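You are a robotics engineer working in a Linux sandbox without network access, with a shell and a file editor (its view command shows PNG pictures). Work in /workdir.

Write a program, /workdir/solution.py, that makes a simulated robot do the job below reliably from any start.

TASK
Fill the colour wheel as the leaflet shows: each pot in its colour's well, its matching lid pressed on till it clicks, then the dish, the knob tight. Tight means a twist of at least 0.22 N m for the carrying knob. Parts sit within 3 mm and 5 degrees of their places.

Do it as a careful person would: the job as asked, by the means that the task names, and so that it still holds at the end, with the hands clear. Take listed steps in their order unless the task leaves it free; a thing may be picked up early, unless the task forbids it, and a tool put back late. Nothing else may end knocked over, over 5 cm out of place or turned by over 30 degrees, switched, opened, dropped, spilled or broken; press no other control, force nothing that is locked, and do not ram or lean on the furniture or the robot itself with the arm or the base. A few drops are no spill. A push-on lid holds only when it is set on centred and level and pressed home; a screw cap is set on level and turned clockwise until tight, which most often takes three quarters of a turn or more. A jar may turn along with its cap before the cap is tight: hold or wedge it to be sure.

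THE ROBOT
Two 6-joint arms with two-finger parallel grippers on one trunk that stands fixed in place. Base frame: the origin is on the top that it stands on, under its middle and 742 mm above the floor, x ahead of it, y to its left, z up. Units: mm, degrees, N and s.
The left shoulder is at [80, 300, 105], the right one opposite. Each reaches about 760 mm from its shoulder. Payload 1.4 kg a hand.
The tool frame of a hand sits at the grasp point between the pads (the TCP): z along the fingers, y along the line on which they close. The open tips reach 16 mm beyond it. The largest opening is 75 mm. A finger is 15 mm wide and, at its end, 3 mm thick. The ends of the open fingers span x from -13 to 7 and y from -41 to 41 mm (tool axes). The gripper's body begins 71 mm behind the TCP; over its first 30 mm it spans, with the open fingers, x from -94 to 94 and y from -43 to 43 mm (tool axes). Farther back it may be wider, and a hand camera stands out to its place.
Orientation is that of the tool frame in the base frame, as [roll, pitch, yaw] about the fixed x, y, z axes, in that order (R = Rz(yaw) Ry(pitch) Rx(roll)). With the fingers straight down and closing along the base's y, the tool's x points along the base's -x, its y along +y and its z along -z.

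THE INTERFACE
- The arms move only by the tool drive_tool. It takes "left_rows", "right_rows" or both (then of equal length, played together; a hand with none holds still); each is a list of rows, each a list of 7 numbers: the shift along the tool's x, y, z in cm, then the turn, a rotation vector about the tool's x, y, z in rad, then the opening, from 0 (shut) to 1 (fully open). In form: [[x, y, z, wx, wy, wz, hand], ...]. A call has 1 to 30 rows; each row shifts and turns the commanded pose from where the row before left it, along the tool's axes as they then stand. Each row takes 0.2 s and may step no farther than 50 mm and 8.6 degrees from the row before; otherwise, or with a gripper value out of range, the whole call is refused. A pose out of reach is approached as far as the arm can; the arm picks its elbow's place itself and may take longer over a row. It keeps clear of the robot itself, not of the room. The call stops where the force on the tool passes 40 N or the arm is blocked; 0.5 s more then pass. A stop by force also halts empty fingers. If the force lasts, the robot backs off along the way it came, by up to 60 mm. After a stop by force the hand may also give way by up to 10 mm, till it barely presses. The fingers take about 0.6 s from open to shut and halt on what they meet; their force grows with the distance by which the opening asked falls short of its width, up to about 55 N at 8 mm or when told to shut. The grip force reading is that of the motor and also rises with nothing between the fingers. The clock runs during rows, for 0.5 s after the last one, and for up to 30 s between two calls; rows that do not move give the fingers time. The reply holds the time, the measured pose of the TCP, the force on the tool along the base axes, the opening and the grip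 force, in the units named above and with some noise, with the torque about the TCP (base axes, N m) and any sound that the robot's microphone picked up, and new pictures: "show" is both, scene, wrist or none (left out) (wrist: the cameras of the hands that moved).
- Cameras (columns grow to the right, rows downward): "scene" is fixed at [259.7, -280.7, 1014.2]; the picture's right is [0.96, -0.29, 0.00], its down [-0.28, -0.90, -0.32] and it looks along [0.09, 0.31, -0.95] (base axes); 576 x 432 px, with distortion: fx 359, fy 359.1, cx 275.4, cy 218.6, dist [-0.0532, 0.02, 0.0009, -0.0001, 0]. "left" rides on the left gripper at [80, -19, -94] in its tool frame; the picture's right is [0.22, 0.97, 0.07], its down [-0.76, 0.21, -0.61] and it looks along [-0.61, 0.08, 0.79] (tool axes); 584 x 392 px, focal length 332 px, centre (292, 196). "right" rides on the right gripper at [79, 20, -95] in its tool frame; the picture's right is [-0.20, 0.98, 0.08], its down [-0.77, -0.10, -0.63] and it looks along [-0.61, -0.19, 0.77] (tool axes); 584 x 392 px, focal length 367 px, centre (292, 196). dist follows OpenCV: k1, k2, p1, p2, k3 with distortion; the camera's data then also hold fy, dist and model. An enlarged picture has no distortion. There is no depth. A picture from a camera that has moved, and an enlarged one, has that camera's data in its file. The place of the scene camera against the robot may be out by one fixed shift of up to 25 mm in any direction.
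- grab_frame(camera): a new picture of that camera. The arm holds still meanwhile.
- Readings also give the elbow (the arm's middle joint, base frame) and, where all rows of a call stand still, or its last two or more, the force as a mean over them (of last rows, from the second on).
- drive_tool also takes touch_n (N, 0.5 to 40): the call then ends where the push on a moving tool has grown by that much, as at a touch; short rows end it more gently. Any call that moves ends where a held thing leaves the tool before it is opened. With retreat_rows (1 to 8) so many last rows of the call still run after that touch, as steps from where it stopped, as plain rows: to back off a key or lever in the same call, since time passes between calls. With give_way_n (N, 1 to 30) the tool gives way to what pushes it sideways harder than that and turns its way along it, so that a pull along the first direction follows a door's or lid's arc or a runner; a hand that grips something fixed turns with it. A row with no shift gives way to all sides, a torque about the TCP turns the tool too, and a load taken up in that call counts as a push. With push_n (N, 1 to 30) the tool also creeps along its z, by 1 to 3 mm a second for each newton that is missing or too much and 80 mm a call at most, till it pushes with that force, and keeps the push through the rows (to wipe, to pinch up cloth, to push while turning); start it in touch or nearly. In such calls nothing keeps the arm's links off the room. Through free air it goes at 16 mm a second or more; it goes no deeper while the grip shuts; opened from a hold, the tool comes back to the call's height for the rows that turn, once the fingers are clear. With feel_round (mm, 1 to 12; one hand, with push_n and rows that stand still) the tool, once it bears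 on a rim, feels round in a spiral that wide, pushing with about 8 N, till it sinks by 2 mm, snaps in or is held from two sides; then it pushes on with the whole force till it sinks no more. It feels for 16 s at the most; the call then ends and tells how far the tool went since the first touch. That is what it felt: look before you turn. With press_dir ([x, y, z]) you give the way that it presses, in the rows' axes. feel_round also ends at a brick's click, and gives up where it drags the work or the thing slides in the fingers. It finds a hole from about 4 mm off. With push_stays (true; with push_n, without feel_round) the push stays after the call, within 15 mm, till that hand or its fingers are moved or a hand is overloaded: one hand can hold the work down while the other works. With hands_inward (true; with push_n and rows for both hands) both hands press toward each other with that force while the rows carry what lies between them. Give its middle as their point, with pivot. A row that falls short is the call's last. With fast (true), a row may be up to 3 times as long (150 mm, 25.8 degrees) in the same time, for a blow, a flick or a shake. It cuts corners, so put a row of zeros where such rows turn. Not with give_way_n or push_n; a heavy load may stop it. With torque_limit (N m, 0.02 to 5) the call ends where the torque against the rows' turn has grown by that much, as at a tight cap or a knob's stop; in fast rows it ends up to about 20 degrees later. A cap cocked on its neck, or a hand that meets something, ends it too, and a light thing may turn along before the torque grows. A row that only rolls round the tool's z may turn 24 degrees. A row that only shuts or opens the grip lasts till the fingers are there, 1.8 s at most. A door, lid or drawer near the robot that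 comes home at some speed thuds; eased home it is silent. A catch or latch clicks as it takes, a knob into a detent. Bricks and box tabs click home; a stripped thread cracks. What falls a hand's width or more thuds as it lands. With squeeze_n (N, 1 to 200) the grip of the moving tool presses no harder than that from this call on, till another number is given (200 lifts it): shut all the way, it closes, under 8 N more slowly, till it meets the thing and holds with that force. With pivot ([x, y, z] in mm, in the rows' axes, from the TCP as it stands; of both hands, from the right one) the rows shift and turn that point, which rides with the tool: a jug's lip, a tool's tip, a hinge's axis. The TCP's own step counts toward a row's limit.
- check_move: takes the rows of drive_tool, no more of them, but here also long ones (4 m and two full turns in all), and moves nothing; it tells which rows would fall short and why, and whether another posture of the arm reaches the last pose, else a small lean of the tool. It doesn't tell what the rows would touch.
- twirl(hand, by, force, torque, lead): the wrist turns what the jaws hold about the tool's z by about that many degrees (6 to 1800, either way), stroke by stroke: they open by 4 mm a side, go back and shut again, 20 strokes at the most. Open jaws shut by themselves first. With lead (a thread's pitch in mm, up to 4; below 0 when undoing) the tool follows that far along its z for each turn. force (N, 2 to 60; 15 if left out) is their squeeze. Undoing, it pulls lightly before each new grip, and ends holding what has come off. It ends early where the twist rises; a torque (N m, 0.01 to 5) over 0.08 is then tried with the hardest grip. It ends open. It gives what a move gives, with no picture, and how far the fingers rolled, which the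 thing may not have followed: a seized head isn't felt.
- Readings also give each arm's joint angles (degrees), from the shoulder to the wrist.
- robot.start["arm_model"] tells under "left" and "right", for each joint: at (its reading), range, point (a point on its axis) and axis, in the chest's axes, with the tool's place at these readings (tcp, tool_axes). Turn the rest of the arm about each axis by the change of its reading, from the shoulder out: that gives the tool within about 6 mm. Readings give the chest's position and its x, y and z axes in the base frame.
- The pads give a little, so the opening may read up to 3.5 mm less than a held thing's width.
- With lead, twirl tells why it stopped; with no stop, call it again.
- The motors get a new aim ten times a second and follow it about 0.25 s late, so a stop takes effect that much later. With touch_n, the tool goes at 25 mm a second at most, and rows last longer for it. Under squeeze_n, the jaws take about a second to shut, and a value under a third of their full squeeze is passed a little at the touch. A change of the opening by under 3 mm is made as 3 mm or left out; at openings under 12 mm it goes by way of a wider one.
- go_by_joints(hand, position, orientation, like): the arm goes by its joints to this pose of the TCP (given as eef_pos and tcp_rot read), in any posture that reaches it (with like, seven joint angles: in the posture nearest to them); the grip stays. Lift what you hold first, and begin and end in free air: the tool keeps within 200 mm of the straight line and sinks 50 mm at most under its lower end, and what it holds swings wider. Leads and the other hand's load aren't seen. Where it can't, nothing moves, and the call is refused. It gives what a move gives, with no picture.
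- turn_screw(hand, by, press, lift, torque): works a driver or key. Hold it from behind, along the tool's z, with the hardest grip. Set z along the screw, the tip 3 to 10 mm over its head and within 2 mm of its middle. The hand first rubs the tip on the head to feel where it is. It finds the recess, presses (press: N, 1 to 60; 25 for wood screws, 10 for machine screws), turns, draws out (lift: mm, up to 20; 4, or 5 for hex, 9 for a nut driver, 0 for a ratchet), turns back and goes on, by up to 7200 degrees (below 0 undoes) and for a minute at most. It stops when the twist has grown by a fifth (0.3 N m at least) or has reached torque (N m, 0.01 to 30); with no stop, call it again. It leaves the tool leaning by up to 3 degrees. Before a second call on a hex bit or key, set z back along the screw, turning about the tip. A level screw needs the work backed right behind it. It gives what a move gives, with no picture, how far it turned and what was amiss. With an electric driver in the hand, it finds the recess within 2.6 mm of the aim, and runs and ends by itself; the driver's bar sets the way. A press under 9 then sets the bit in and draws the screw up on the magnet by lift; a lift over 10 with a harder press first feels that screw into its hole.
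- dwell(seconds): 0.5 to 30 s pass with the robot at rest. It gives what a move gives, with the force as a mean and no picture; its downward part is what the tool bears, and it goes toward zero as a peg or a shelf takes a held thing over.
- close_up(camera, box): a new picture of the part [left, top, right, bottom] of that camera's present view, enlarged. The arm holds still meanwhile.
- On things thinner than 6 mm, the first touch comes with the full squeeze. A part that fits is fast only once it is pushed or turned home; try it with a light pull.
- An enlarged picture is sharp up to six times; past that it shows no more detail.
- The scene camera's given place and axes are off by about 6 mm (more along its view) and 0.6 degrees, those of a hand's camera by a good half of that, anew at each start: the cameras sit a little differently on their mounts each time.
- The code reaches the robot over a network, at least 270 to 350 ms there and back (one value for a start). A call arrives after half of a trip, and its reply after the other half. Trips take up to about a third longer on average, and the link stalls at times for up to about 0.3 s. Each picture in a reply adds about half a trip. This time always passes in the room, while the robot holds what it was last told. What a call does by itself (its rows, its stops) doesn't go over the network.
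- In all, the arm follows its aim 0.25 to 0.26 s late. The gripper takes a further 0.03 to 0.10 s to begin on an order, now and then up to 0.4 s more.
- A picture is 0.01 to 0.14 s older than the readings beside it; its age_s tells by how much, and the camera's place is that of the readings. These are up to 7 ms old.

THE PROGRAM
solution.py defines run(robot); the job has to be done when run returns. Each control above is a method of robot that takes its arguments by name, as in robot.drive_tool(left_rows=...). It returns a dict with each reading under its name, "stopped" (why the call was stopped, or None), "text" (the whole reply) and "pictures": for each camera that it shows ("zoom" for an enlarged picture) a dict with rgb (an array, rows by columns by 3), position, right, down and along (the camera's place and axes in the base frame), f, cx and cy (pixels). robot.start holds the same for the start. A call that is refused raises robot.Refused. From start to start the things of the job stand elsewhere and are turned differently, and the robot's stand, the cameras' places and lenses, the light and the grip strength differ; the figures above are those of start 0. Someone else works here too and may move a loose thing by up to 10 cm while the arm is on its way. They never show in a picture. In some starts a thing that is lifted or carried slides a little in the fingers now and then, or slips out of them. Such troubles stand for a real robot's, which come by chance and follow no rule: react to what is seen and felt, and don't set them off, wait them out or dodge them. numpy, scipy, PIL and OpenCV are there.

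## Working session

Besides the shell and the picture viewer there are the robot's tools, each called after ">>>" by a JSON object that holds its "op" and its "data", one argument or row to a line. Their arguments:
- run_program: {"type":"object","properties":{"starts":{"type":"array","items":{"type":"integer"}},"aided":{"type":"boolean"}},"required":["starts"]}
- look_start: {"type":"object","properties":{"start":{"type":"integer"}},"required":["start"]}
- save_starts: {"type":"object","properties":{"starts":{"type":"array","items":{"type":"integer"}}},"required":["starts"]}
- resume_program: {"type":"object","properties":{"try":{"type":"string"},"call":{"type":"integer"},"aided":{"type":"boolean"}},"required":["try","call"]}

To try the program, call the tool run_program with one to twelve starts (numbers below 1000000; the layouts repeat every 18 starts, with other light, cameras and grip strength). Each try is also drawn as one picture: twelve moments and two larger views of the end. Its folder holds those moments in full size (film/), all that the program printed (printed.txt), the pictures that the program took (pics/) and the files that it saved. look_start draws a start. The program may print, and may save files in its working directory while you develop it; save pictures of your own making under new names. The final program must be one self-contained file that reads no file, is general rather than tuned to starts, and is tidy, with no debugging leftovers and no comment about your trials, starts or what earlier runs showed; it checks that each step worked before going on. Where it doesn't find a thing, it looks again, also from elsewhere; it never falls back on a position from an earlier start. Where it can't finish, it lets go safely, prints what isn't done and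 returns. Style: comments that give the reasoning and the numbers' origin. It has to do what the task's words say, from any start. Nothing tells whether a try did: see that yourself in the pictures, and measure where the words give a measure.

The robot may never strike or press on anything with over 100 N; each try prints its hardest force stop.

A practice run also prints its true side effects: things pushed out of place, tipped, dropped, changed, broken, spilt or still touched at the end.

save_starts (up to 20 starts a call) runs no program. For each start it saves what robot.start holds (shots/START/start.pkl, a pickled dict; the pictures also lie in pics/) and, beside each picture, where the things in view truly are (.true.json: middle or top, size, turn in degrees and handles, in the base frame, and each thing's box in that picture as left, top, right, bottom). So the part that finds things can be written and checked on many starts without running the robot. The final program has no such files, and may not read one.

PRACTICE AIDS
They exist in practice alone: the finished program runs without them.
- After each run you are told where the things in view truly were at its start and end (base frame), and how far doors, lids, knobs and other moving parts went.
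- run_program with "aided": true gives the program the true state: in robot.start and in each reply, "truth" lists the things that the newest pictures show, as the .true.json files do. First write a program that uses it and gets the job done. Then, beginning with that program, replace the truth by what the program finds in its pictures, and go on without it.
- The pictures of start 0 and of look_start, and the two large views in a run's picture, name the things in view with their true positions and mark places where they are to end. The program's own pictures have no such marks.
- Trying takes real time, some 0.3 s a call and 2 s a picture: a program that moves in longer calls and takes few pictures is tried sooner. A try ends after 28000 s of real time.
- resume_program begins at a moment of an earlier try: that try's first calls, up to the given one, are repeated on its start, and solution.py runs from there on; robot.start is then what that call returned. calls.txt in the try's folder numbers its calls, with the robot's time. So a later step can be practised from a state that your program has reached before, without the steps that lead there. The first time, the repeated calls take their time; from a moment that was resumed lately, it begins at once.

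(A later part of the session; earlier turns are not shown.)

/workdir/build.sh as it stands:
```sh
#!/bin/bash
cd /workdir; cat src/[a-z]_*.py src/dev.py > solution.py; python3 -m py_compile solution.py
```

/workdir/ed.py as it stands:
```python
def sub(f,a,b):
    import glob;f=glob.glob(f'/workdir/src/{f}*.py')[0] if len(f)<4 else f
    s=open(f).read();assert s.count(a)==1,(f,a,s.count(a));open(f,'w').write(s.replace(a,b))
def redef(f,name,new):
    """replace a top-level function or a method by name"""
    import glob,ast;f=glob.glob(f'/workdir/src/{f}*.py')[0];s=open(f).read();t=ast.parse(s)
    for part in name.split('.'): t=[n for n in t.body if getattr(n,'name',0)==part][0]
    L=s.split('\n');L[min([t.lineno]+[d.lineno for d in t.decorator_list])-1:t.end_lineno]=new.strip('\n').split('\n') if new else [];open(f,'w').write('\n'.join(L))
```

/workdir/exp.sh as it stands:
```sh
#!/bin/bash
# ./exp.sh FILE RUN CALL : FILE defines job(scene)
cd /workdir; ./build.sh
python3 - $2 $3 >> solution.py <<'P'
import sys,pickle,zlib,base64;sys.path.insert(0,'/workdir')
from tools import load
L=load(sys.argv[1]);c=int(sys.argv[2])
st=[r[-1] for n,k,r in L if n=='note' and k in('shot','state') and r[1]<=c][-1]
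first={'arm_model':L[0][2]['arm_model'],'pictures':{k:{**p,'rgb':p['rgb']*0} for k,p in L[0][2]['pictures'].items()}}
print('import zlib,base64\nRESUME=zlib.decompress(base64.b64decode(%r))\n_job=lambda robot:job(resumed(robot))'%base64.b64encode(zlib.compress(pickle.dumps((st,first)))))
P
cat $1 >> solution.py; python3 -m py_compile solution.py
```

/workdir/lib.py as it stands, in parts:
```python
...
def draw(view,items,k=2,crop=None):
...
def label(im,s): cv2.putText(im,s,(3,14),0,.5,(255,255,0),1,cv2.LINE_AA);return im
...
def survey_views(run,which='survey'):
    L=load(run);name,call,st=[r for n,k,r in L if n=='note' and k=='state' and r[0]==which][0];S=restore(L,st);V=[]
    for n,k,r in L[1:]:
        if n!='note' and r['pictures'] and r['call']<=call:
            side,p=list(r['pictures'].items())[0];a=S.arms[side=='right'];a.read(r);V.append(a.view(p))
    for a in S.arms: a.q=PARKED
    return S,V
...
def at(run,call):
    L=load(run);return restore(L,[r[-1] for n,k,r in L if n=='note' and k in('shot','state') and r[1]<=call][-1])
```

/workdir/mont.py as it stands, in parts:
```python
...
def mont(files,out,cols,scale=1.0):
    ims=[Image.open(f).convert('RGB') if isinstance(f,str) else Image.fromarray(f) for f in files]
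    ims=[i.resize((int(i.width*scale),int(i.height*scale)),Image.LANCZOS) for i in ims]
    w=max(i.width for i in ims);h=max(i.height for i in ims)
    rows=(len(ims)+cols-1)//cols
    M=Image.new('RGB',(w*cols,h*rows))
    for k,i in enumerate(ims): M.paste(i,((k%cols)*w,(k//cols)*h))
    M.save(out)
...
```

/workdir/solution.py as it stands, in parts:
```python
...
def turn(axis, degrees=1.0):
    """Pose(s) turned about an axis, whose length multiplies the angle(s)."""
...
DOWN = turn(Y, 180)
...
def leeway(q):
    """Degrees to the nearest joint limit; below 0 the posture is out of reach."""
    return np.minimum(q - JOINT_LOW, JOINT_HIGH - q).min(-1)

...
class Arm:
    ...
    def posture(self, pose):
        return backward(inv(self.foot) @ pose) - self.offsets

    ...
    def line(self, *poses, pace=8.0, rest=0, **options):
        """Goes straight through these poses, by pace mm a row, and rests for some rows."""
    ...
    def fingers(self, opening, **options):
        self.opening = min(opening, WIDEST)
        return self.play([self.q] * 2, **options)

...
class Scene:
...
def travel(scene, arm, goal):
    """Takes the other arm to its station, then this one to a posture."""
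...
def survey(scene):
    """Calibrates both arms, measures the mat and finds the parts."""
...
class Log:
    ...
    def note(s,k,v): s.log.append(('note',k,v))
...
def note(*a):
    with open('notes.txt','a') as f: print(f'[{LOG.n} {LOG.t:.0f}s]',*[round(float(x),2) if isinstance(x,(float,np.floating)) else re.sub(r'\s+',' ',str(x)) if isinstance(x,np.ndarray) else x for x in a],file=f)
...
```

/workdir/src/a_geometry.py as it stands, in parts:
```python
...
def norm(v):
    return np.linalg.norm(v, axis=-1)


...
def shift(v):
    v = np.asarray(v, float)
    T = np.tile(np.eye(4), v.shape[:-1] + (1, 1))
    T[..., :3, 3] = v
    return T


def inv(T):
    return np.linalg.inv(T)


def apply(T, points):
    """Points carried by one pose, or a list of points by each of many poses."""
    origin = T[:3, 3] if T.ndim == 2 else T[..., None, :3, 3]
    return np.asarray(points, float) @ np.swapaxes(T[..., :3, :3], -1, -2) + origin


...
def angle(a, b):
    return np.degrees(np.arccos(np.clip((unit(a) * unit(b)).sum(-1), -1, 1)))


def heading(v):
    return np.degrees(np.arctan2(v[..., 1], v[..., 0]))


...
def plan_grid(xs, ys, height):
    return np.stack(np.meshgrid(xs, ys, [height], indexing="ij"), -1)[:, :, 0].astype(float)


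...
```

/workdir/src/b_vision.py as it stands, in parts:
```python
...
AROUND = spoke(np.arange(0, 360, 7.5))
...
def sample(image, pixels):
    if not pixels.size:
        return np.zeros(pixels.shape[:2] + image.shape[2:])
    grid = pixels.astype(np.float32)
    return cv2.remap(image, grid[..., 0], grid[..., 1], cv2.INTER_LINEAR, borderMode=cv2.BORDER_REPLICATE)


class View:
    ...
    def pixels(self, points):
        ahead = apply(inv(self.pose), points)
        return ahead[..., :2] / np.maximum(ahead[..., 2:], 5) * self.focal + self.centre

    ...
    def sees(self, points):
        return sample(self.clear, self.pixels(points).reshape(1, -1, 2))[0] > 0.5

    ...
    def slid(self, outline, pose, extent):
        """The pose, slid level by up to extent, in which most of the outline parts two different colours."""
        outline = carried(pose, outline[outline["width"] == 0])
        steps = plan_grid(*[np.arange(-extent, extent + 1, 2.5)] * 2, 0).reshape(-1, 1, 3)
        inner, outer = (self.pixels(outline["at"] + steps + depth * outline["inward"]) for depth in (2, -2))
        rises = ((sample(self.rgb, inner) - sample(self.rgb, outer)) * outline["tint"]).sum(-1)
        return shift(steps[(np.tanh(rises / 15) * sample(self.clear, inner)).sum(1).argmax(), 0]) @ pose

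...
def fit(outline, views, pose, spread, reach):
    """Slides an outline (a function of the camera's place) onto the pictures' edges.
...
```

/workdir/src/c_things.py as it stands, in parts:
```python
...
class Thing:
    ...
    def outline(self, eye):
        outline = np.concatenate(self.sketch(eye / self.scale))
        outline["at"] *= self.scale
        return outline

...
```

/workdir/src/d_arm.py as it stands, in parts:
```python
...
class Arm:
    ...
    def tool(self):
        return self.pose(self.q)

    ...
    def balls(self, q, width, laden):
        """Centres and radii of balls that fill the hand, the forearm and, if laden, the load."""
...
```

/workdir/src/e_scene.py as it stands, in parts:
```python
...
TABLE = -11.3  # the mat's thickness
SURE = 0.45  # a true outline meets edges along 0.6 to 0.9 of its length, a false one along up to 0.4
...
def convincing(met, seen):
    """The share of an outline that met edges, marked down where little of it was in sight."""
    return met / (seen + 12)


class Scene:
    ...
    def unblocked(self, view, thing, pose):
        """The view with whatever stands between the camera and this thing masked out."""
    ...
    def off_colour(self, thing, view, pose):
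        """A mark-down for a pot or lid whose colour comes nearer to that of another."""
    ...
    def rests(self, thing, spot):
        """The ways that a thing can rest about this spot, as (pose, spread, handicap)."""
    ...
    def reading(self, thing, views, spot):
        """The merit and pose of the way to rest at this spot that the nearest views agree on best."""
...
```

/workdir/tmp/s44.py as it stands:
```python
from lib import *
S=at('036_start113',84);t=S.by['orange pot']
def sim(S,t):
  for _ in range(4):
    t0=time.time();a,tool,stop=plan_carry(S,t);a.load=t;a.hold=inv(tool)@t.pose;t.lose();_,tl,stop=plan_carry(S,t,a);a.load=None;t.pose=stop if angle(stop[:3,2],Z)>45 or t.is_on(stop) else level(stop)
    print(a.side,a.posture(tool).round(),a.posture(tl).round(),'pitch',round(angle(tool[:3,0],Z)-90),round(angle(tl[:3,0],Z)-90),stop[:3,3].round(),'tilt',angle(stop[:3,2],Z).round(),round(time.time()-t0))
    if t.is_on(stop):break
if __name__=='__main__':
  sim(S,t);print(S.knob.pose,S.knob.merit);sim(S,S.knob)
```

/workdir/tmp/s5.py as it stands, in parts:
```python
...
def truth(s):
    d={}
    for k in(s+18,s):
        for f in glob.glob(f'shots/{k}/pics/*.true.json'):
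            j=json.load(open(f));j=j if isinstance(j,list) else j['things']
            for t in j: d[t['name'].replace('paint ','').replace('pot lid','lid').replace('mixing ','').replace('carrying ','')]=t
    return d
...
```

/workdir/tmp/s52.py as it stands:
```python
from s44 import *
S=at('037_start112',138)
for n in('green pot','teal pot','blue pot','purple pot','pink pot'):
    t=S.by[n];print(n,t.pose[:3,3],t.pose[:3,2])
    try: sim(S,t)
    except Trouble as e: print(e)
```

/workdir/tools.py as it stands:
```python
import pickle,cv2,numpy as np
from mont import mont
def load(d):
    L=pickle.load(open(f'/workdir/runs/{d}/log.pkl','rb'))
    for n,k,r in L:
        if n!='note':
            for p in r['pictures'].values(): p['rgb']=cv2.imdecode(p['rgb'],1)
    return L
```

View /workdir/tmp/a.png

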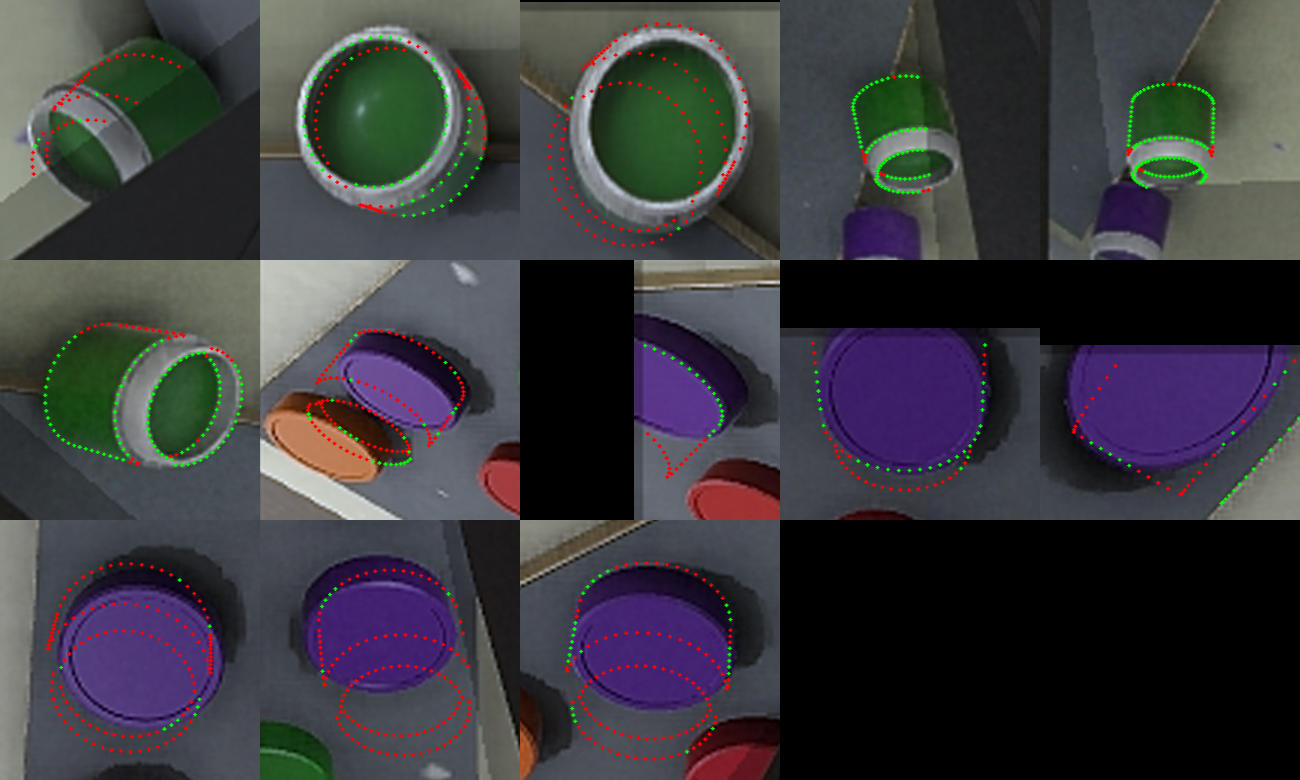

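```bash
cd /workdir && cat > tmp/e.py <<'E'
from ed import *
redef('e_','Scene.reading','''    def reading(self, thing, views, spot):
        """The merit and pose of the way to rest at this spot that the nearest views agree on best."""
        about, rim = shift(spot * [1, 1, 0]), spot + thing.radius * AROUND
        views = [self.unblocked(view, thing, about) for view in views if view.sees(rim).mean() > 0.5]
        views = sorted(views, key=lambda view: norm(view.eye - spot) / (0.01 + view.sees(rim).mean()))[:4]
        best, fits = 0, [(0, about)]
        for k, view in enumerate(views):
            if k > 1 and best > SURE + 0.15:
                break
            for pose, spread, handicap in self.rests(thing, spot):
                pose = view.slid(thing.outline(apply(inv(pose), view.eye)), pose, 12 + 0.4 * thing.radius)
                pose, met, seen = fit(thing.outline, [view], pose, spread, 8)
                merit = convincing(met, seen) - handicap - self.off_colour(thing, view, pose)
                best = max(best, merit)
                if merit > SURE - 0.15:
                    others = [fit(thing.outline, [other], pose, [4, 4, 1.5, 1, 1, 2], 6)[1:] for other in views if other is not view]
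                    fits.append((merit + sum(convincing(*counts) - handicap for counts in others), pose))
        return best, max(fits, key=lambda result: result[0])[1]
''')
E
./py tmp/e.py; sed -i 's/138/142/' tmp/s52.py; ./py tmp/s52.py & ./py tmp/s54.py 016_start0 037_start107; wait
```

```text
016_start0 61s 0.703 []
037_start107 55s 0.709 ['purple pot [-1.  6.  1.] tilt 92/0 m0.48']
green pot [-195.1   215.96   -2.97] [-0.44  0.01  0.9 ]
  plan green pot  cost 25.1 direct 25.1 stops 91
  plan green pot held cost 15.03 direct inf stops 11
left [ -9. -11. 140.  66.  13.  36.] [-76.  46.  75.  69.  41. -35.] pitch -6 -31 [-120. -133.    0.] tilt 0.0 23
  plan green pot  cost 5.86 direct 5.86 stops 1
  plan green pot held cost 4.86 direct 4.86 stops 1
left [-57.  31.  84.  55.  -0.  -5.] [-43.  23.  93.  53.   1.   1.] pitch 10 11 [-57. -58.  16.] tilt 1.0 2
teal pot [-49.27 157.58  -1.06] [-0.   -0.01  1.  ]
  plan teal pot  cost 5.86 direct 5.86 stops 1
  plan teal pot held cost 4.86 direct 4.86 stops 1
left [-10.   1. 124.  45.   0.  -5.] [-40.  11. 109.  49.  -0.  -2.] pitch 10 11 [-81.  -1.  15.] tilt 1.0 2
blue pot [161.17 129.6   -0.98] [ 0. -0.  1.]
  plan blue pot  cost 5.99 direct 5.99 stops 1
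  plan blue pot held cost 4.92 direct 4.92 stops 1
left [-6. 39. 72. 52.  5. 13.] [-28.  -1. 122.  39.  -1.  -3.] pitch 18 19 [-58.  56.  14.] tilt 1.0 1
purple pot [-102.51  397.03    9.52] [ 0.    1.   -0.07]
  plan purple pot  cost inf direct inf stops 171
the purple pot is out of the hands' reach
pink pot [ 50.87 396.57 -13.91] [0. 0. 1.]
  plan pink pot  cost 30.42 direct 39.29 stops 91
  plan pink pot held cost 12.77 direct inf stops 11
left [ 17.  14. 122.  21.  48.  76.] [ 27. -19. 156.  -7.   1.  16.] pitch 48 49 [ -0. 327.   0.] tilt 0.0 14
  plan pink pot  cost 5.87 direct 5.87 stops 1
  plan pink pot held cost 4.86 direct 4.86 stops 1
left [ 25.  12. 111.  47.   2.   3.] [-19.  28.  86.  55.  -0.  -3.] pitch 10 11 [56. 57. 15.] tilt 1.0 1
```

```bash
cd /workdir && cat > tmp/s53.py <<'E'
from lib import *
sys.path.append('tmp');from s5 import truth
d=truth(4)
for n in d:
    if n in('purple pot','pink pot','green pot') or 'wheel' in n: print(n,{k:v for k,v in d[n].items() if k not in('box','name')})
o=[]
for run,n,p in [('037_start112','purple pot',[-102,415,9.]),('037_start107','purple pot',[-140,405,9])]:
  S,V=survey_views(run);t=S.by[n];spot=np.array(p);t.pose=None;print(S.wall,S.mat_half,apply(inv(S.stand),[[0,S.wall,0],[-200,S.wall,0]]))
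  for v in V:
    f=v.sees(spot+t.radius*AROUND).mean()
    if f>.3:
        m,P=S.reading(t,[v],spot)
        print(v.arm.side,round(f,2),norm(v.eye-spot).round(),angle(v.eye-spot,Z).round(),round(m,2),P[:3,3],angle(P[:3,2],Z).round());o.append(draw(v,[(t,P),np.c_[np.arange(-300,200,6),[S.wall]*84,[TABLE]*84]],3,(spot,220)))
mont(o,'tmp/a.png',3)
E
./py tmp/s53.py; grep -h "wall" runs/037_start112/notes.txt runs/037_start107/notes.txt
```

```text
green pot {'centre': [158.0, 300.0, 15.0], 'size': [39.0, 39.0, 36.0], 'yaw': -24.0, 'tilt': 27, 'foot_top_z': [-13.0, 44.0]}
purple pot {'centre': [233.0, 508.0, 11.0], 'size': [39.0, 39.0, 36.0], 'yaw': -173.0, 'tilt': 90, 'foot_top_z': [-16.0, 37.0]}
pink pot {'centre': [386.0, 507.0, 9.0], 'size': [39.0, 39.0, 36.0], 'yaw': 62.0, 'tilt': 0, 'foot_top_z': [-9.0, 28.0]}
419.0 [185. 378.] [[332.29 527.62  -9.26]
 [134.15 500.35  -9.26]]
left 1.0 310.0 47.0 0.55 [-102.34  400.15    7.36] 98.0
left 0.42 619.0 59.0 0 [-102.  415.    0.] 0.0
left 0.98 362.0 48.0 0.59 [-102.45  397.29    9.18] 94.0
right 1.0 704.0 67.0 0.51 [-101.97  402.65    8.45] 98.0
right 1.0 536.0 70.0 0.45 [-101.4   412.55    7.89] 97.0
421.0 [186. 376.] [[368.53 506.8   21.14]
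 [172.47 467.32  21.14]]
left 0.6 326.0 45.0 0.48 [-136.48  385.92    7.07] 92.0
[64 206s] wall 419.0 [419. 431.] [2.3 1.8]
[64 204s] wall 421.0 [421. 430.] [7.3 6.3]
```

View /workdir/tmp/a.png

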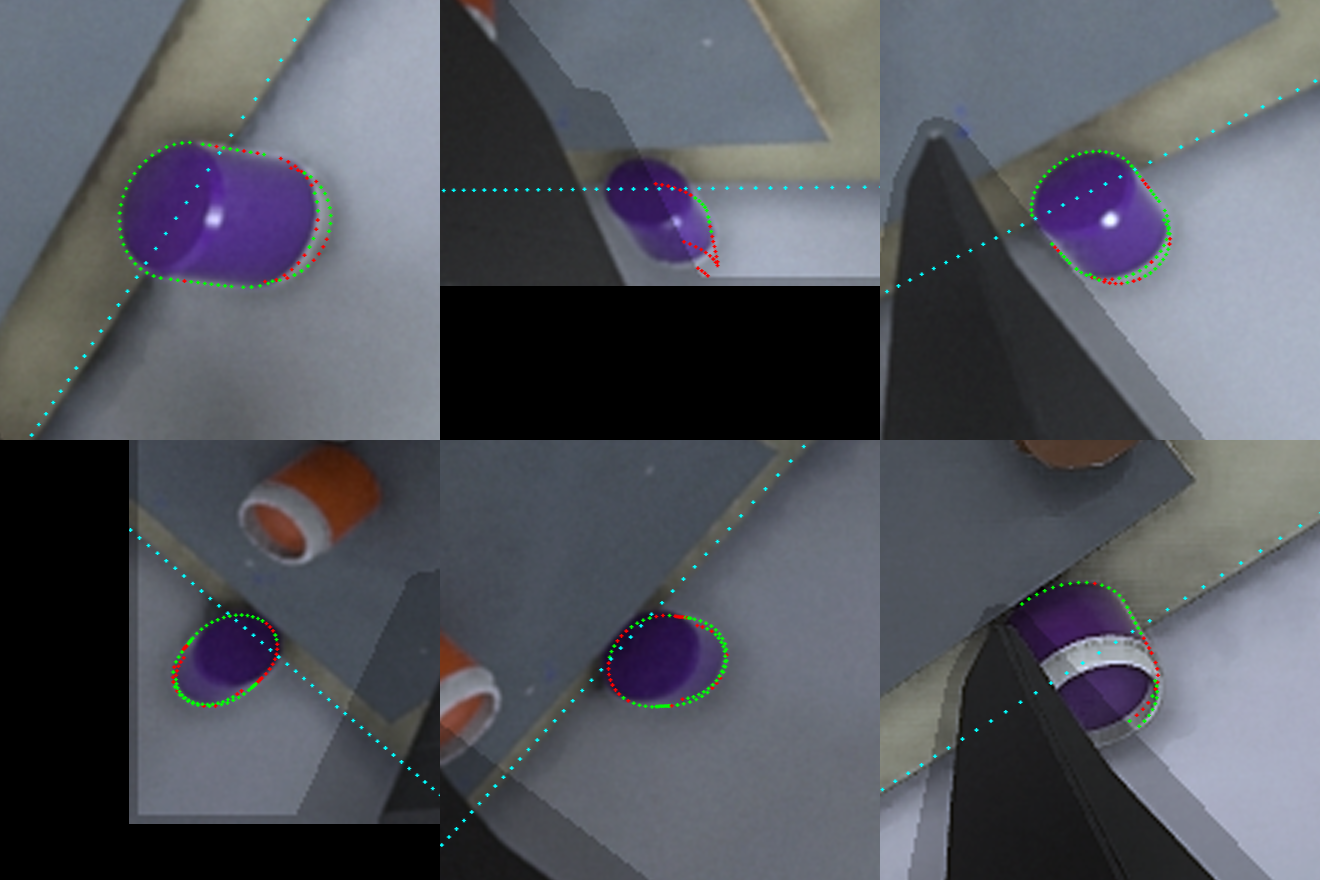

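```bash
cd /workdir && ./build.sh && cat >> solution.py <<'E'
def _job(robot):
    S=Scene([Arm(robot,h) for h in('left','right')]);S.identify=lambda *a:None;survey(S);a=S.arms[0];W=S.wall
    for x in (0,120):
        T=shift([x,W-20,75])@turn(Z,np.arange(0,360,10))@turn(Y,-40)@DOWN@shift(-16*Z)
        q=a.posture(T);k=np.argmax(np.minimum(leeway(q),8)+20*T[:,1,2]);T=T[k]
        a.fingers(0);travel(S,a,a.posture(shift(-30*Y)@T));a.line(T,pace=3)
        for _ in range(3):
            r=a.line(shift(130*Y)@T,pace=2,touch_n=6);note('probe',x,W,S.mat_half,apply(a.tool,16*Z),a.force,r['stopped'] is not None)
        a.line(shift(-30*Y)@T)
E
```

```text
(no output)
```

>>> {"op": "run_program", "data": {
  "starts": [112,107,105,131]
}}

```text
start 112: the program ran to its end; ended at 245 s after 80 calls; force stops 0; side effects: none; picture: runs/039_start112/film.png
truly, at the start (base frame, mm): red paint pot middle [401.0, 325.0, 21.0], turned 160.0 degrees; orange paint pot middle [279.0, 341.0, 21.0], turned -91.0 degrees; yellow paint pot middle [520.0, 40.0, 21.0], turned 82.0 degrees; green paint pot middle [158.0, 300.0, 15.0], turned -24.0 degrees; teal paint pot middle [313.0, 259.0, 21.0], turned -118.0 degrees; blue paint pot middle [525.0, 258.0, 21.0], turned 8.0 degrees; pink paint pot middle [386.0, 507.0, 9.0], turned 62.0 degrees; mixing dish middle [518.0, -128.0, 15.0], turned 111.0 degrees; red pot lid middle [207.0, 188.0, 9.0], turned -45.0 degrees; orange pot lid middle [226.0, -283.0, 3.0], turned 97.0 degrees; yellow pot lid middle [365.0, -60.0, 9.0], turned -162.0 degrees; green pot lid middle [367.0, -212.0, 9.0], turned -80.0 degrees; teal pot lid middle [228.0, 27.0, 9.0], turned 35.0 degrees; blue pot lid middle [214.0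, 128.0, 9.0], turned 149.0 degrees; purple pot lid middle [262.0, -123.0, 9.0], turned -80.0 degrees; pink pot lid middle [354.0, -122.0, 9.0], turned -69.0 degrees
truly, at the end (base frame, mm): red paint pot middle [401.0, 325.0, 21.0], turned 160.0 degrees; orange paint pot middle [279.0, 341.0, 21.0], turned -91.0 degrees; yellow paint pot middle [520.0, 40.0, 21.0], turned 82.0 degrees; green paint pot middle [158.0, 300.0, 15.0], turned -24.0 degrees; teal paint pot middle [313.0, 259.0, 21.0], turned -118.0 degrees; blue paint pot middle [525.0, 258.0, 21.0], turned 8.0 degrees; pink paint pot middle [386.0, 507.0, 9.0], turned 62.0 degrees; mixing dish middle [518.0, -128.0, 15.0], turned 111.0 degrees; red pot lid middle [207.0, 188.0, 9.0], turned -45.0 degrees; orange pot lid middle [226.0, -283.0, 3.0], turned 97.0 degrees; yellow pot lid middle [365.0, -60.0, 9.0], turned -162.0 degrees; green pot lid middle [367.0, -212.0, 9.0], turned -80.0 degrees; teal pot lid middle [228.0, 27.0, 9.0], turned 35.0 degrees; blue pot lid middle [214.0, 128.0, 9.0], turned 149.0 degrees; purple pot lid middle [262.0, -123.0, 9.0], turned -80.0 degrees; pink pot lid middle [354.0, -122.0, 9.0], turned -69.0 degrees

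start 107: the program ran to its end; ended at 244 s after 80 calls; force stops 0; side effects: none; picture: runs/039_start107/film.png
truly, at the start (base frame, mm): red paint pot middle [603.0, 131.0, 28.0], turned 55.0 degrees; orange paint pot middle [497.0, 412.0, 28.0], turned -110.0 degrees; yellow paint pot middle [549.0, 302.0, 28.0], turned -37.0 degrees; green paint pot middle [584.0, -15.0, 28.0], turned 102.0 degrees; teal paint pot middle [293.0, 228.0, 28.0], turned -107.0 degrees; blue paint pot middle [313.0, 310.0, 28.0], turned -125.0 degrees; purple paint pot middle [229.0, 464.0, 16.0], turned -131.0 degrees; pink paint pot middle [480.0, 266.0, 28.0], turned 95.0 degrees; mixing dish middle [623.0, -186.0, 21.0], turned 129.0 degrees; red pot lid middle [413.0, -182.0, 16.0], turned 144.0 degrees; orange pot lid middle [366.0, -251.0, 16.0], turned -16.0 degrees; yellow pot lid middle [478.0, -130.0, 16.0], turned 1.0 degrees; green pot lid middle [374.0, -115.0, 16.0], turned 165.0 degrees; blue pot lid middle [309.0, 13.0, 16.0], turned -99.0 degrees; purple pot lid middle [352.0, -187.0, 16.0], turned 147.0 degrees; pink pot lid middle [469.0, -250.0, 16.0], turned -153.0 degrees
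truly, at the end (base frame, mm): red paint pot middle [603.0, 131.0, 28.0], turned 55.0 degrees; orange paint pot middle [497.0, 412.0, 28.0], turned -110.0 degrees; yellow paint pot middle [549.0, 302.0, 28.0], turned -37.0 degrees; green paint pot middle [584.0, -15.0, 28.0], turned 102.0 degrees; teal paint pot middle [293.0, 228.0, 28.0], turned -107.0 degrees; blue paint pot middle [313.0, 310.0, 28.0], turned -125.0 degrees; purple paint pot middle [229.0, 464.0, 16.0], turned -131.0 degrees; pink paint pot middle [480.0, 266.0, 28.0], turned 95.0 degrees; mixing dish middle [623.0, -186.0, 21.0], turned 129.0 degrees; red pot lid middle [413.0, -182.0, 16.0], turned 144.0 degrees; orange pot lid middle [366.0, -251.0, 16.0], turned -16.0 degrees; yellow pot lid middle [478.0, -130.0, 16.0], turned 1.0 degrees; green pot lid middle [374.0, -115.0, 16.0], turned 165.0 degrees; teal pot lid middle [277.0, 64.0, 16.0], turned 46.0 degrees; blue pot lid middle [309.0, 13.0, 16.0], turned -99.0 degrees; purple pot lid middle [352.0, -187.0, 16.0], turned 147.0 degrees

start 105: the program ran to its end; ended at 244 s after 78 calls; force stops 0; side effects: none; picture: runs/039_start105/film.png
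truly, at the start (base frame, mm): red paint pot middle [616.0, 145.0, 28.0], turned 68.0 degrees; orange paint pot middle [310.0, 65.0, 28.0], turned -81.0 degrees; yellow paint pot middle [497.0, 363.0, 28.0], turned -10.0 degrees; green paint pot middle [361.0, 249.0, 28.0], turned 48.0 degrees; teal paint pot middle [455.0, 292.0, 28.0], turned 153.0 degrees; blue paint pot middle [498.0, 213.0, 28.0], turned 159.0 degrees; purple paint pot middle [523.0, 272.0, 28.0], turned -173.0 degrees; pink paint pot middle [300.0, 189.0, 28.0], turned 159.0 degrees; mixing dish middle [602.0, -232.0, 21.0], turned -164.0 degrees; red pot lid middle [354.0, -252.0, 16.0], turned 172.0 degrees; orange pot lid middle [331.0, -86.0, 16.0], turned 130.0 degrees; yellow pot lid middle [616.0, -39.0, 16.0], turned 40.0 degrees; green pot lid middle [392.0, -95.0, 16.0], turned 173.0 degrees; teal pot lid middle [437.0, -275.0, 16.0], turned 73.0 degrees; blue pot lid middle [455.0, -192.0, 16.0], turned -175.0 degrees; purple pot lid middle [357.0, -321.0, 16.0], turned -141.0 degrees
truly, at the end (base frame, mm): red paint pot middle [616.0, 145.0, 28.0], turned 68.0 degrees; orange paint pot middle [310.0, 65.0, 28.0], turned -81.0 degrees; yellow paint pot middle [497.0, 363.0, 28.0], turned -10.0 degrees; green paint pot middle [361.0, 249.0, 28.0], turned 48.0 degrees; teal paint pot middle [455.0, 292.0, 28.0], turned 153.0 degrees; blue paint pot middle [498.0, 213.0, 28.0], turned 159.0 degrees; purple paint pot middle [523.0, 272.0, 28.0], turned -173.0 degrees; pink paint pot middle [300.0, 189.0, 28.0], turned 159.0 degrees; mixing dish middle [602.0, -232.0, 21.0], turned -164.0 degrees; red pot lid middle [354.0, -252.0, 16.0], turned 172.0 degrees; orange pot lid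 middle [331.0, -86.0, 16.0], turned 130.0 degrees; yellow pot lid middle [616.0, -39.0, 16.0], turned 40.0 degrees; green pot lid middle [392.0, -95.0, 16.0], turned 173.0 degrees; teal pot lid middle [437.0, -275.0, 16.0], turned 73.0 degrees; blue pot lid middle [455.0, -192.0, 16.0], turned -175.0 degrees; purple pot lid middle [357.0, -321.0, 16.0], turned -141.0 degrees

start 131: the program ran to its end; ended at 236 s after 75 calls; force stops 0; side effects: none; picture: runs/039_start131/film.png
truly, at the start (base frame, mm): red paint pot middle [343.0, 375.0, 29.0], turned 134.0 degrees; orange paint pot middle [230.0, -54.0, 18.0], turned -92.0 degrees; yellow paint pot middle [366.0, 308.0, 29.0], turned -131.0 degrees; green paint pot middle [491.0, 314.0, 29.0], turned 58.0 degrees; teal paint pot middle [493.0, 370.0, 29.0], turned 17.0 degrees; blue paint pot middle [628.0, 262.0, 29.0], turned 101.0 degrees; purple paint pot middle [278.0, 167.0, 29.0], turned 43.0 degrees; pink paint pot middle [401.0, 205.0, 29.0], turned -167.0 degrees; mixing dish middle [465.0, -192.0, 22.0], turned 126.0 degrees; red pot lid middle [356.0, -188.0, 17.0], turned 172.0 degrees; orange pot lid middle [279.0, -375.0, 13.0], turned -169.0 degrees; yellow pot lid middle [286.0, -252.0, 17.0], turned -20.0 degrees; green pot lid middle [344.0, -257.0, 17.0], turned 37.0 degrees; teal pot lid middle [292.0, -112.0, 17.0], turned 130.0 degrees; blue pot lid middle [527.0, -336.0, 17.0], turned -38.0 degrees; purple pot lid middle [445.0, -301.0, 17.0], turned -9.0 degrees
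truly, at the end (base frame, mm): red paint pot middle [343.0, 375.0, 29.0], turned 134.0 degrees; orange paint pot middle [230.0, -54.0, 18.0], turned -92.0 degrees; yellow paint pot middle [366.0, 308.0, 29.0], turned -131.0 degrees; green paint pot middle [491.0, 314.0, 29.0], turned 58.0 degrees; teal paint pot middle [493.0, 370.0, 29.0], turned 17.0 degrees; blue paint pot middle [628.0, 262.0, 29.0], turned 101.0 degrees; purple paint pot middle [278.0, 167.0, 29.0], turned 43.0 degrees; pink paint pot middle [401.0, 205.0, 29.0], turned -167.0 degrees; mixing dish middle [465.0, -192.0, 22.0], turned 126.0 degrees; red pot lid middle [356.0, -188.0, 17.0], turned 172.0 degrees; orange pot lid middle [279.0, -375.0, 13.0], turned -169.0 degrees; yellow pot lid middle [286.0, -252.0, 17.0], turned -20.0 degrees; green pot lid middle [344.0, -257.0, 17.0], turned 37.0 degrees; teal pot lid middle [292.0, -112.0, 17.0], turned 130.0 degrees; blue pot lid middle [527.0, -336.0, 17.0], turned -38.0 degrees; purple pot lid middle [445.0, -301.0, 17.0], turned -9.0 degrees
CRASH obe',x,W,S.mat_half,apply(a.tool,16*Z),a.force,r['stopped'] is not None)
  File "solution.py", line 723, in line
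    raise Trouble("a pose is out of reach")
<run_path>.Trouble: a pose is out of reach
```

```bash
cd /workdir && grep -hE "probe|wall" runs/039_*/notes.txt; grep -h "] wall" runs/0[123]*/notes.txt | head -20
```

```text
[64 209s] wall 421.0 [421. 430.] [2.9 2.8]
[68 222s] probe 0 421.0 [179. 381.] [ -1.2 404.9 72.7] [-2.2 0.1 -1.3] True
[69 224s] probe 0 421.0 [179. 381.] [ -1.1 404.7 72.8] [-3.1 -0.7 -1.4] True
[70 226s] probe 0 421.0 [179. 381.] [ -0.5 404.4 72.9] [1.2 0.4 0.4] True
[75 239s] probe 120 421.0 [179. 381.] [122.8 401.5 73.1] [ 1.3 -0.1 1. ] True
[76 241s] probe 120 421.0 [179. 381.] [120.1 400.6 69. ] [-0.1 -1. -0.4] True
[77 242s] probe 120 421.0 [179. 381.] [119.5 399.9 68.2] [ 3.2 -0.6 0.8] True
[66 212s] wall 422.0 [422. 432.] [3. 3.]
[70 225s] probe 0 422.0 [186. 374.] [ -2. 406. 73.9] [ 1.9 -0.5 1.1] True
[71 226s] probe 0 422.0 [186. 374.] [ -1.2 405.6 74.3] [-2.5 -0.7 -1.7] True
[72 228s] probe 0 422.0 [186. 374.] [ -0.8 406.1 74.8] [-2.7 -1.4 0. ] True
[77 239s] probe 120 422.0 [186. 374.] [119. 407.1 77.2] [-5.3 -1.4 -1.1] True
[78 240s] probe 120 422.0 [186. 374.] [119.6 407.5 76.2] [-6. -0.7 -1.3] True
[79 242s] probe 120 422.0 [186. 374.] [120.2 407. 76.8] [-5. -1.9 -1.5] True
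[65 208s] wall 418.0 [418. 429.] [2. 1.5]
[70 224s] probe 0 418.0 [184. 377.] [ -3.3 407.6 75.6] [ 0.1 -1.2 -0.2] True
[71 225s] probe 0 418.0 [184. 377.] [ -3.3 407.3 75.2] [-3.6 -0.9 -1.5] True
[72 227s] probe 0 418.0 [184. 377.] [ -3.5 407.4 75.1] [-3.3 -1.8 -1.4] True
[77 240s] probe 120 418.0 [184. 377.] [118.5 407.4 75.3] [-4.1 -0.9 -2. ] True
[78 242s] probe 120 418.0 [184. 377.] [118.6 407.3 75. ] [-4.4 -0.7 -1.4] True
[79 243s] probe 120 418.0 [184. 377.] [118.6 407.3 74.8] [-5.2 -1.2 -1.5] True
[64 205s] wall 433.0 [433.] [2.8]
[69 220s] probe 0 433.0 [181. 387.] [ -3. 405.1 73.2] [-3.2 0.2 -1.2] True
[70 222s] probe 0 433.0 [181. 387.] [ -2.4 403.7 73.3] [-2.7 0.2 -0.1] True
[71 224s] probe 0 433.0 [181. 387.] [ -2. 404. 73.5] [-2.2 -0.6 -0.8] True
    r=a.line(shift(130*Y)@T,pace=2,touch_n=6);note('probe',x,W,S.mat_half,apply(a.tool,16*Z),a.force,r['stopped'] is not None)
[64 216s] wall 417.75 [191.2 381.8]
[72 234s] wall 532.5 [354. 258.]
[67 228s] wall 418.0 [418. 428.] [3.2 3.6]
[70 216s] wall 421.0 [421. 432.] [1. 1.8]
[68 230s] wall 418.0 [418. 429.] [1.4 1.4]
[67 219s] wall 423.0 [423. 433.] [3. 1.6]
[69 232s] wall 418.0 [418. 429.] [1.6 1.4]
[65 211s] wall 421.0 [421. 432.] [3.8 1.6]
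[67 222s] wall 422.0 [422. 434.] [1.5 1.4]
[65 207s] wall 422.0 [422. 433.] [3.9 1.8]
[67 236s] wall 433.0 [433.] [1.9]
[64 205s] wall 433.0 [433.] [2.1]
[64 206s] wall 423.0 [423. 432.] [2.7 2.6]
[64 204s] wall 421.0 [421. 430.] [7.3 6.3]
[64 206s] wall 419.0 [419. 431.] [2.3 1.8]
[64 205s] wall 433.0 [433.] [2.9]
[64 209s] wall 421.0 [421. 430.] [2.9 2.8]
[66 212s] wall 422.0 [422. 432.] [3. 3.]
[65 208s] wall 418.0 [418. 429.] [2. 1.5]
[64 205s] wall 433.0 [433.] [2.8]
```

```bash
cd /workdir && cat > exp/p8.py <<'E'
def job(S):
    a=S.arms[0];T=a.tool
    for k in range(1,30):
        a.line(shift(4*k*Y)@T,pace=2,rest=2);note('probe',S.wall,apply(a.tool,16*Z),a.force)
        if norm(a.force)>12:break
    a.line(T)
E
./exp.sh exp/p8.py 039_start112 69
```

```text
(no output)
```

>>> {"op": "resume_program", "data": {
  "try": "039_start112",
  "call": 69
}}

```text
start 112: the program ran to its end; ended at 230 s after 5 calls; force stops 0; side effects: none; picture: runs/040_start112/film.png
truly, at the start (base frame, mm): red paint pot middle [401.0, 325.0, 21.0], turned 160.0 degrees; orange paint pot middle [279.0, 341.0, 21.0], turned -91.0 degrees; yellow paint pot middle [520.0, 40.0, 21.0], turned 82.0 degrees; green paint pot middle [158.0, 300.0, 15.0], turned -24.0 degrees; teal paint pot middle [313.0, 259.0, 21.0], turned -118.0 degrees; blue paint pot middle [525.0, 258.0, 21.0], turned 8.0 degrees; pink paint pot middle [386.0, 507.0, 9.0], turned 62.0 degrees; mixing dish middle [518.0, -128.0, 15.0], turned 111.0 degrees; red pot lid middle [207.0, 188.0, 9.0], turned -45.0 degrees; orange pot lid middle [226.0, -283.0, 3.0], turned 97.0 degrees; yellow pot lid middle [365.0, -60.0, 9.0], turned -162.0 degrees; green pot lid middle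 [367.0, -212.0, 9.0], turned -80.0 degrees; teal pot lid middle [228.0, 27.0, 9.0], turned 35.0 degrees; blue pot lid middle [214.0, 128.0, 9.0], turned 149.0 degrees; purple pot lid middle [262.0, -123.0, 9.0], turned -80.0 degrees; pink pot lid middle [354.0, -122.0, 9.0], turned -69.0 degrees
truly, at the end (base frame, mm): red paint pot middle [401.0, 325.0, 21.0], turned 160.0 degrees; orange paint pot middle [279.0, 341.0, 21.0], turned -91.0 degrees; yellow paint pot middle [520.0, 40.0, 21.0], turned 82.0 degrees; green paint pot middle [158.0, 300.0, 15.0], turned -24.0 degrees; teal paint pot middle [313.0, 259.0, 21.0], turned -118.0 degrees; blue paint pot middle [525.0, 258.0, 21.0], turned 8.0 degrees; purple paint pot middle [233.0, 508.0, 11.0], turned -173.0 degrees; pink paint pot middle [386.0, 507.0, 9.0], turned 62.0 degrees; mixing dish middle [518.0, -128.0, 15.0], turned 111.0 degrees; red pot lid middle [207.0, 188.0, 9.0], turned -45.0 degrees; orange pot lid middle [226.0, -283.0, 3.0], turned 97.0 degrees; yellow pot lid middle [365.0, -60.0, 9.0], turned -162.0 degrees; green pot lid middle [367.0, -212.0, 9.0], turned -80.0 degrees; teal pot lid middle [228.0, 27.0, 9.0], turned 35.0 degrees; blue pot lid middle [214.0, 128.0, 9.0], turned 149.0 degrees; purple pot lid middle [262.0, -123.0, 9.0], turned -80.0 degrees
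```

```bash
cd /workdir && d=$(ls -d runs/* | tail -1); echo $d; grep -h probe $d/notes.txt | tail -8; ./exp.sh exp/p8.py 039_start107 69
```

```text
runs/040_start112
[1 224s] probe 418.0 [ -2.6 404.1 75.4] [-0.9 -0.7 -0.7]
[2 225s] probe 418.0 [ -2.7 406.2 75.6] [-1.7 -0.8 -1.1]
[3 227s] probe 418.0 [ -3.1 408.5 75.8] [-3.4 -9.9 2.3]
[4 229s] probe 418.0 [ -4.5 409.3 75.5] [ 2. -19.9 9.7]
```

>>> {"op": "resume_program", "data": {
  "try": "039_start107",
  "call": 69
}}

```text
start 107: the program ran to its end; ended at 230 s after 4 calls; force stops 0; side effects: none; picture: runs/041_start107/film.png
truly, at the start (base frame, mm): red paint pot middle [603.0, 131.0, 28.0], turned 55.0 degrees; orange paint pot middle [497.0, 412.0, 28.0], turned -110.0 degrees; yellow paint pot middle [549.0, 302.0, 28.0], turned -37.0 degrees; green paint pot middle [584.0, -15.0, 28.0], turned 102.0 degrees; teal paint pot middle [293.0, 228.0, 28.0], turned -107.0 degrees; blue paint pot middle [313.0, 310.0, 28.0], turned -125.0 degrees; purple paint pot middle [229.0, 464.0, 16.0], turned -131.0 degrees; pink paint pot middle [480.0, 266.0, 28.0], turned 95.0 degrees; mixing dish middle [623.0, -186.0, 21.0], turned 129.0 degrees; red pot lid middle [413.0, -182.0, 16.0], turned 144.0 degrees; orange pot lid middle [366.0, -251.0, 16.0], turned -16.0 degrees; yellow pot lid middle [478.0, -130.0, 16.0], turned 1.0 degrees; green pot lid middle [374.0, -115.0, 16.0], turned 165.0 degrees; blue pot lid middle [309.0, 13.0, 16.0], turned -99.0 degrees; purple pot lid middle [352.0, -187.0, 16.0], turned 147.0 degrees; pink pot lid middle [469.0, -250.0, 16.0], turned -153.0 degrees
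truly, at the end (base frame, mm): red paint pot middle [603.0, 131.0, 28.0], turned 55.0 degrees; orange paint pot middle [497.0, 412.0, 28.0], turned -110.0 degrees; yellow paint pot middle [549.0, 302.0, 28.0], turned -37.0 degrees; green paint pot middle [584.0, -15.0, 28.0], turned 102.0 degrees; teal paint pot middle [293.0, 228.0, 28.0], turned -107.0 degrees; blue paint pot middle [313.0, 310.0, 28.0], turned -125.0 degrees; purple paint pot middle [229.0, 464.0, 16.0], turned -131.0 degrees; pink paint pot middle [480.0, 266.0, 28.0], turned 95.0 degrees; mixing dish middle [623.0, -186.0, 21.0], turned 129.0 degrees; red pot lid middle [413.0, -182.0, 16.0], turned 144.0 degrees; orange pot lid middle [366.0, -251.0, 16.0], turned -16.0 degrees; yellow pot lid middle [478.0, -130.0, 16.0], turned 1.0 degrees; green pot lid middle [374.0, -115.0, 16.0], turned 165.0 degrees; teal pot lid middle [277.0, 64.0, 16.0], turned 46.0 degrees; blue pot lid middle [309.0, 13.0, 16.0], turned -99.0 degrees; purple pot lid middle [352.0, -187.0, 16.0], turned 147.0 degrees
```

```bash
cd /workdir && d=$(ls -d runs/* | tail -1); echo $d; grep -h probe $d/notes.txt | tail -8
```

```text
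runs/041_start107
[1 225s] probe 422.0 [ -0.5 407. 73.7] [ 3.1 -1.6 0.4]
[2 227s] probe 422.0 [ -1.8 408. 73.8] [ 0.4 -10.4 1.3]
[3 229s] probe 422.0 [ -2.2 408.4 73.7] [ 1.8 -21.2 4.9]
```

```bash
cd /workdir && cat > tmp/s53.py <<'E'
from lib import *
for run,calls in [('039_start112',(72,79)),('039_start107',(72,79)),('039_start105',(70,77)),('039_start131',(71,))]:
  for c in calls:
    S=at(run,c);a=S.arms[0];C,r=a.balls(a.q,0,False);y=C[:,1]+r;k=np.argsort(-y)[:3];cube=apply(a.tool@a.camera,[(i,j,l) for i in(-12,12) for j in(-12,12) for l in(0,-24)])
    print(run,S.wall,a.q.round(),k,y[k],'tip',y[:18].max().round(1),'cube',cube[:,1].max().round(1),heading(a.tool[:3,2]).round(),a.camera[:3,3])
E
./py tmp/s53.py; ls runs/040_start112/film
```

```text
039_start112 418.0 [ 24.   6. 110.  51.  40.  68.] [43 42 54] [438.48 438.31 434.75] tip 411.0 cube 270.7 91.0 [ 86.11 -13.23 -99.96]
039_start112 418.0 [19. 33. 73. 64. 41. 74.] [43 42 54] [437.86 437.75 434.02] tip 410.9 cube 270.4 90.0 [ 86.11 -13.23 -99.96]
039_start107 422.0 [ 21.  11. 102.  58.  40.  78.] [43 42 54] [437.32 437.3  433.54] tip 409.7 cube 278.7 90.0 [ 77.5  -21.92 -94.34]
039_start107 422.0 [19. 40. 58. 74. 40. 81.] [43 42 54] [438.63 438.5  434.96] tip 410.7 cube 279.6 91.0 [ 77.5  -21.92 -94.34]
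039_start105 421.0 [13. 23. 87. 67. 38. 80.] [42 43 52] [435.75 435.66 432.02] tip 408.0 cube 269.6 91.0 [ 85.84 -19.15 -98.44]
039_start105 421.0 [12. 49. 47. 75. 35. 69.] [43 54 42] [435.41 435.16 430.66] tip 404.1 cube 263.0 80.0 [ 85.84 -19.15 -98.44]
039_start131 433.0 [ 6. 28. 78. 67. 36. 80.] [43 42 54] [436.77 436.44 433.4 ] tip 407.8 cube 273.1 90.0 [ 82.21 -12.31 -97.92]
00_0s.png
01_20s.png
02_39s.png
03_57s.png
04_70s.png
05_91s.png
06_102s.png
07_127s.png
08_150s.png
09_174s.png
10_210s.png
11_230s.png
```

```bash
cd /workdir; cat > tmp/s53.py <<'E'
from lib import *
o=[]
for run in '039_start112 039_start107 039_start105 039_start131 036_start101 018_start2'.split():
    S,V=survey_views(run);P=plan_grid(np.arange(-200,200,1.),np.arange(360,470,.5),TABLE);R=[]
    for v in V:
        px=v.pixels(P);g=(sample(v.clear,px)>.9)&(angle(v.eye-P,Z)<62);R.append(np.ma.array(sample(v.rgb,px),mask=np.dstack([~g]*3)))
    M=np.ma.median(np.ma.array(R),0);im=M.filled(0).astype('u1');im[::8,120]=(255,0,0);im[::8,152]=(0,255,0);o.append(label(np.ascontiguousarray(im),run));print(run,np.ma.median(M,0)[80:180:6,0].round())
mont(o,'tmp/a.png',6)
E
./py tmp/s53.py
```

```text
039_start112 [129.0 128.0 127.0 127.0 126.0 124.0 113.0 96.0 98.0 107.0 112.0 118.0 123.0 128.0 131.0 133.0 136.0]
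039_start107 [128.0 129.0 128.0 125.0 123.0 122.0 121.0 115.0 92.0 96.0 111.0 123.0 132.0 141.0 147.0 151.0 155.0]
039_start105 [125.0 126.0 128.0 127.0 128.0 126.0 125.0 118.0 100.0 95.0 105.0 119.0 126.0 133.0 139.0 144.0 149.0]
039_start131 [94.0 101.0 104.0 108.0 111.0 113.0 112.0 104.0 110.0 109.0 119.0 133.0 150.0 156.0 161.0 168.0 176.0]
036_start101 [87.0 90.0 90.0 92.0 93.0 90.0 89.0 81.0 84.0 92.0 100.0 107.0 113.0 119.0 124.0 128.0 131.0]
018_start2 [73.0 73.0 78.0 99.0 108.0 110.0 113.0 108.0 90.0 84.0 90.0 96.0 101.0 106.0 110.0 113.0 117.0]
```

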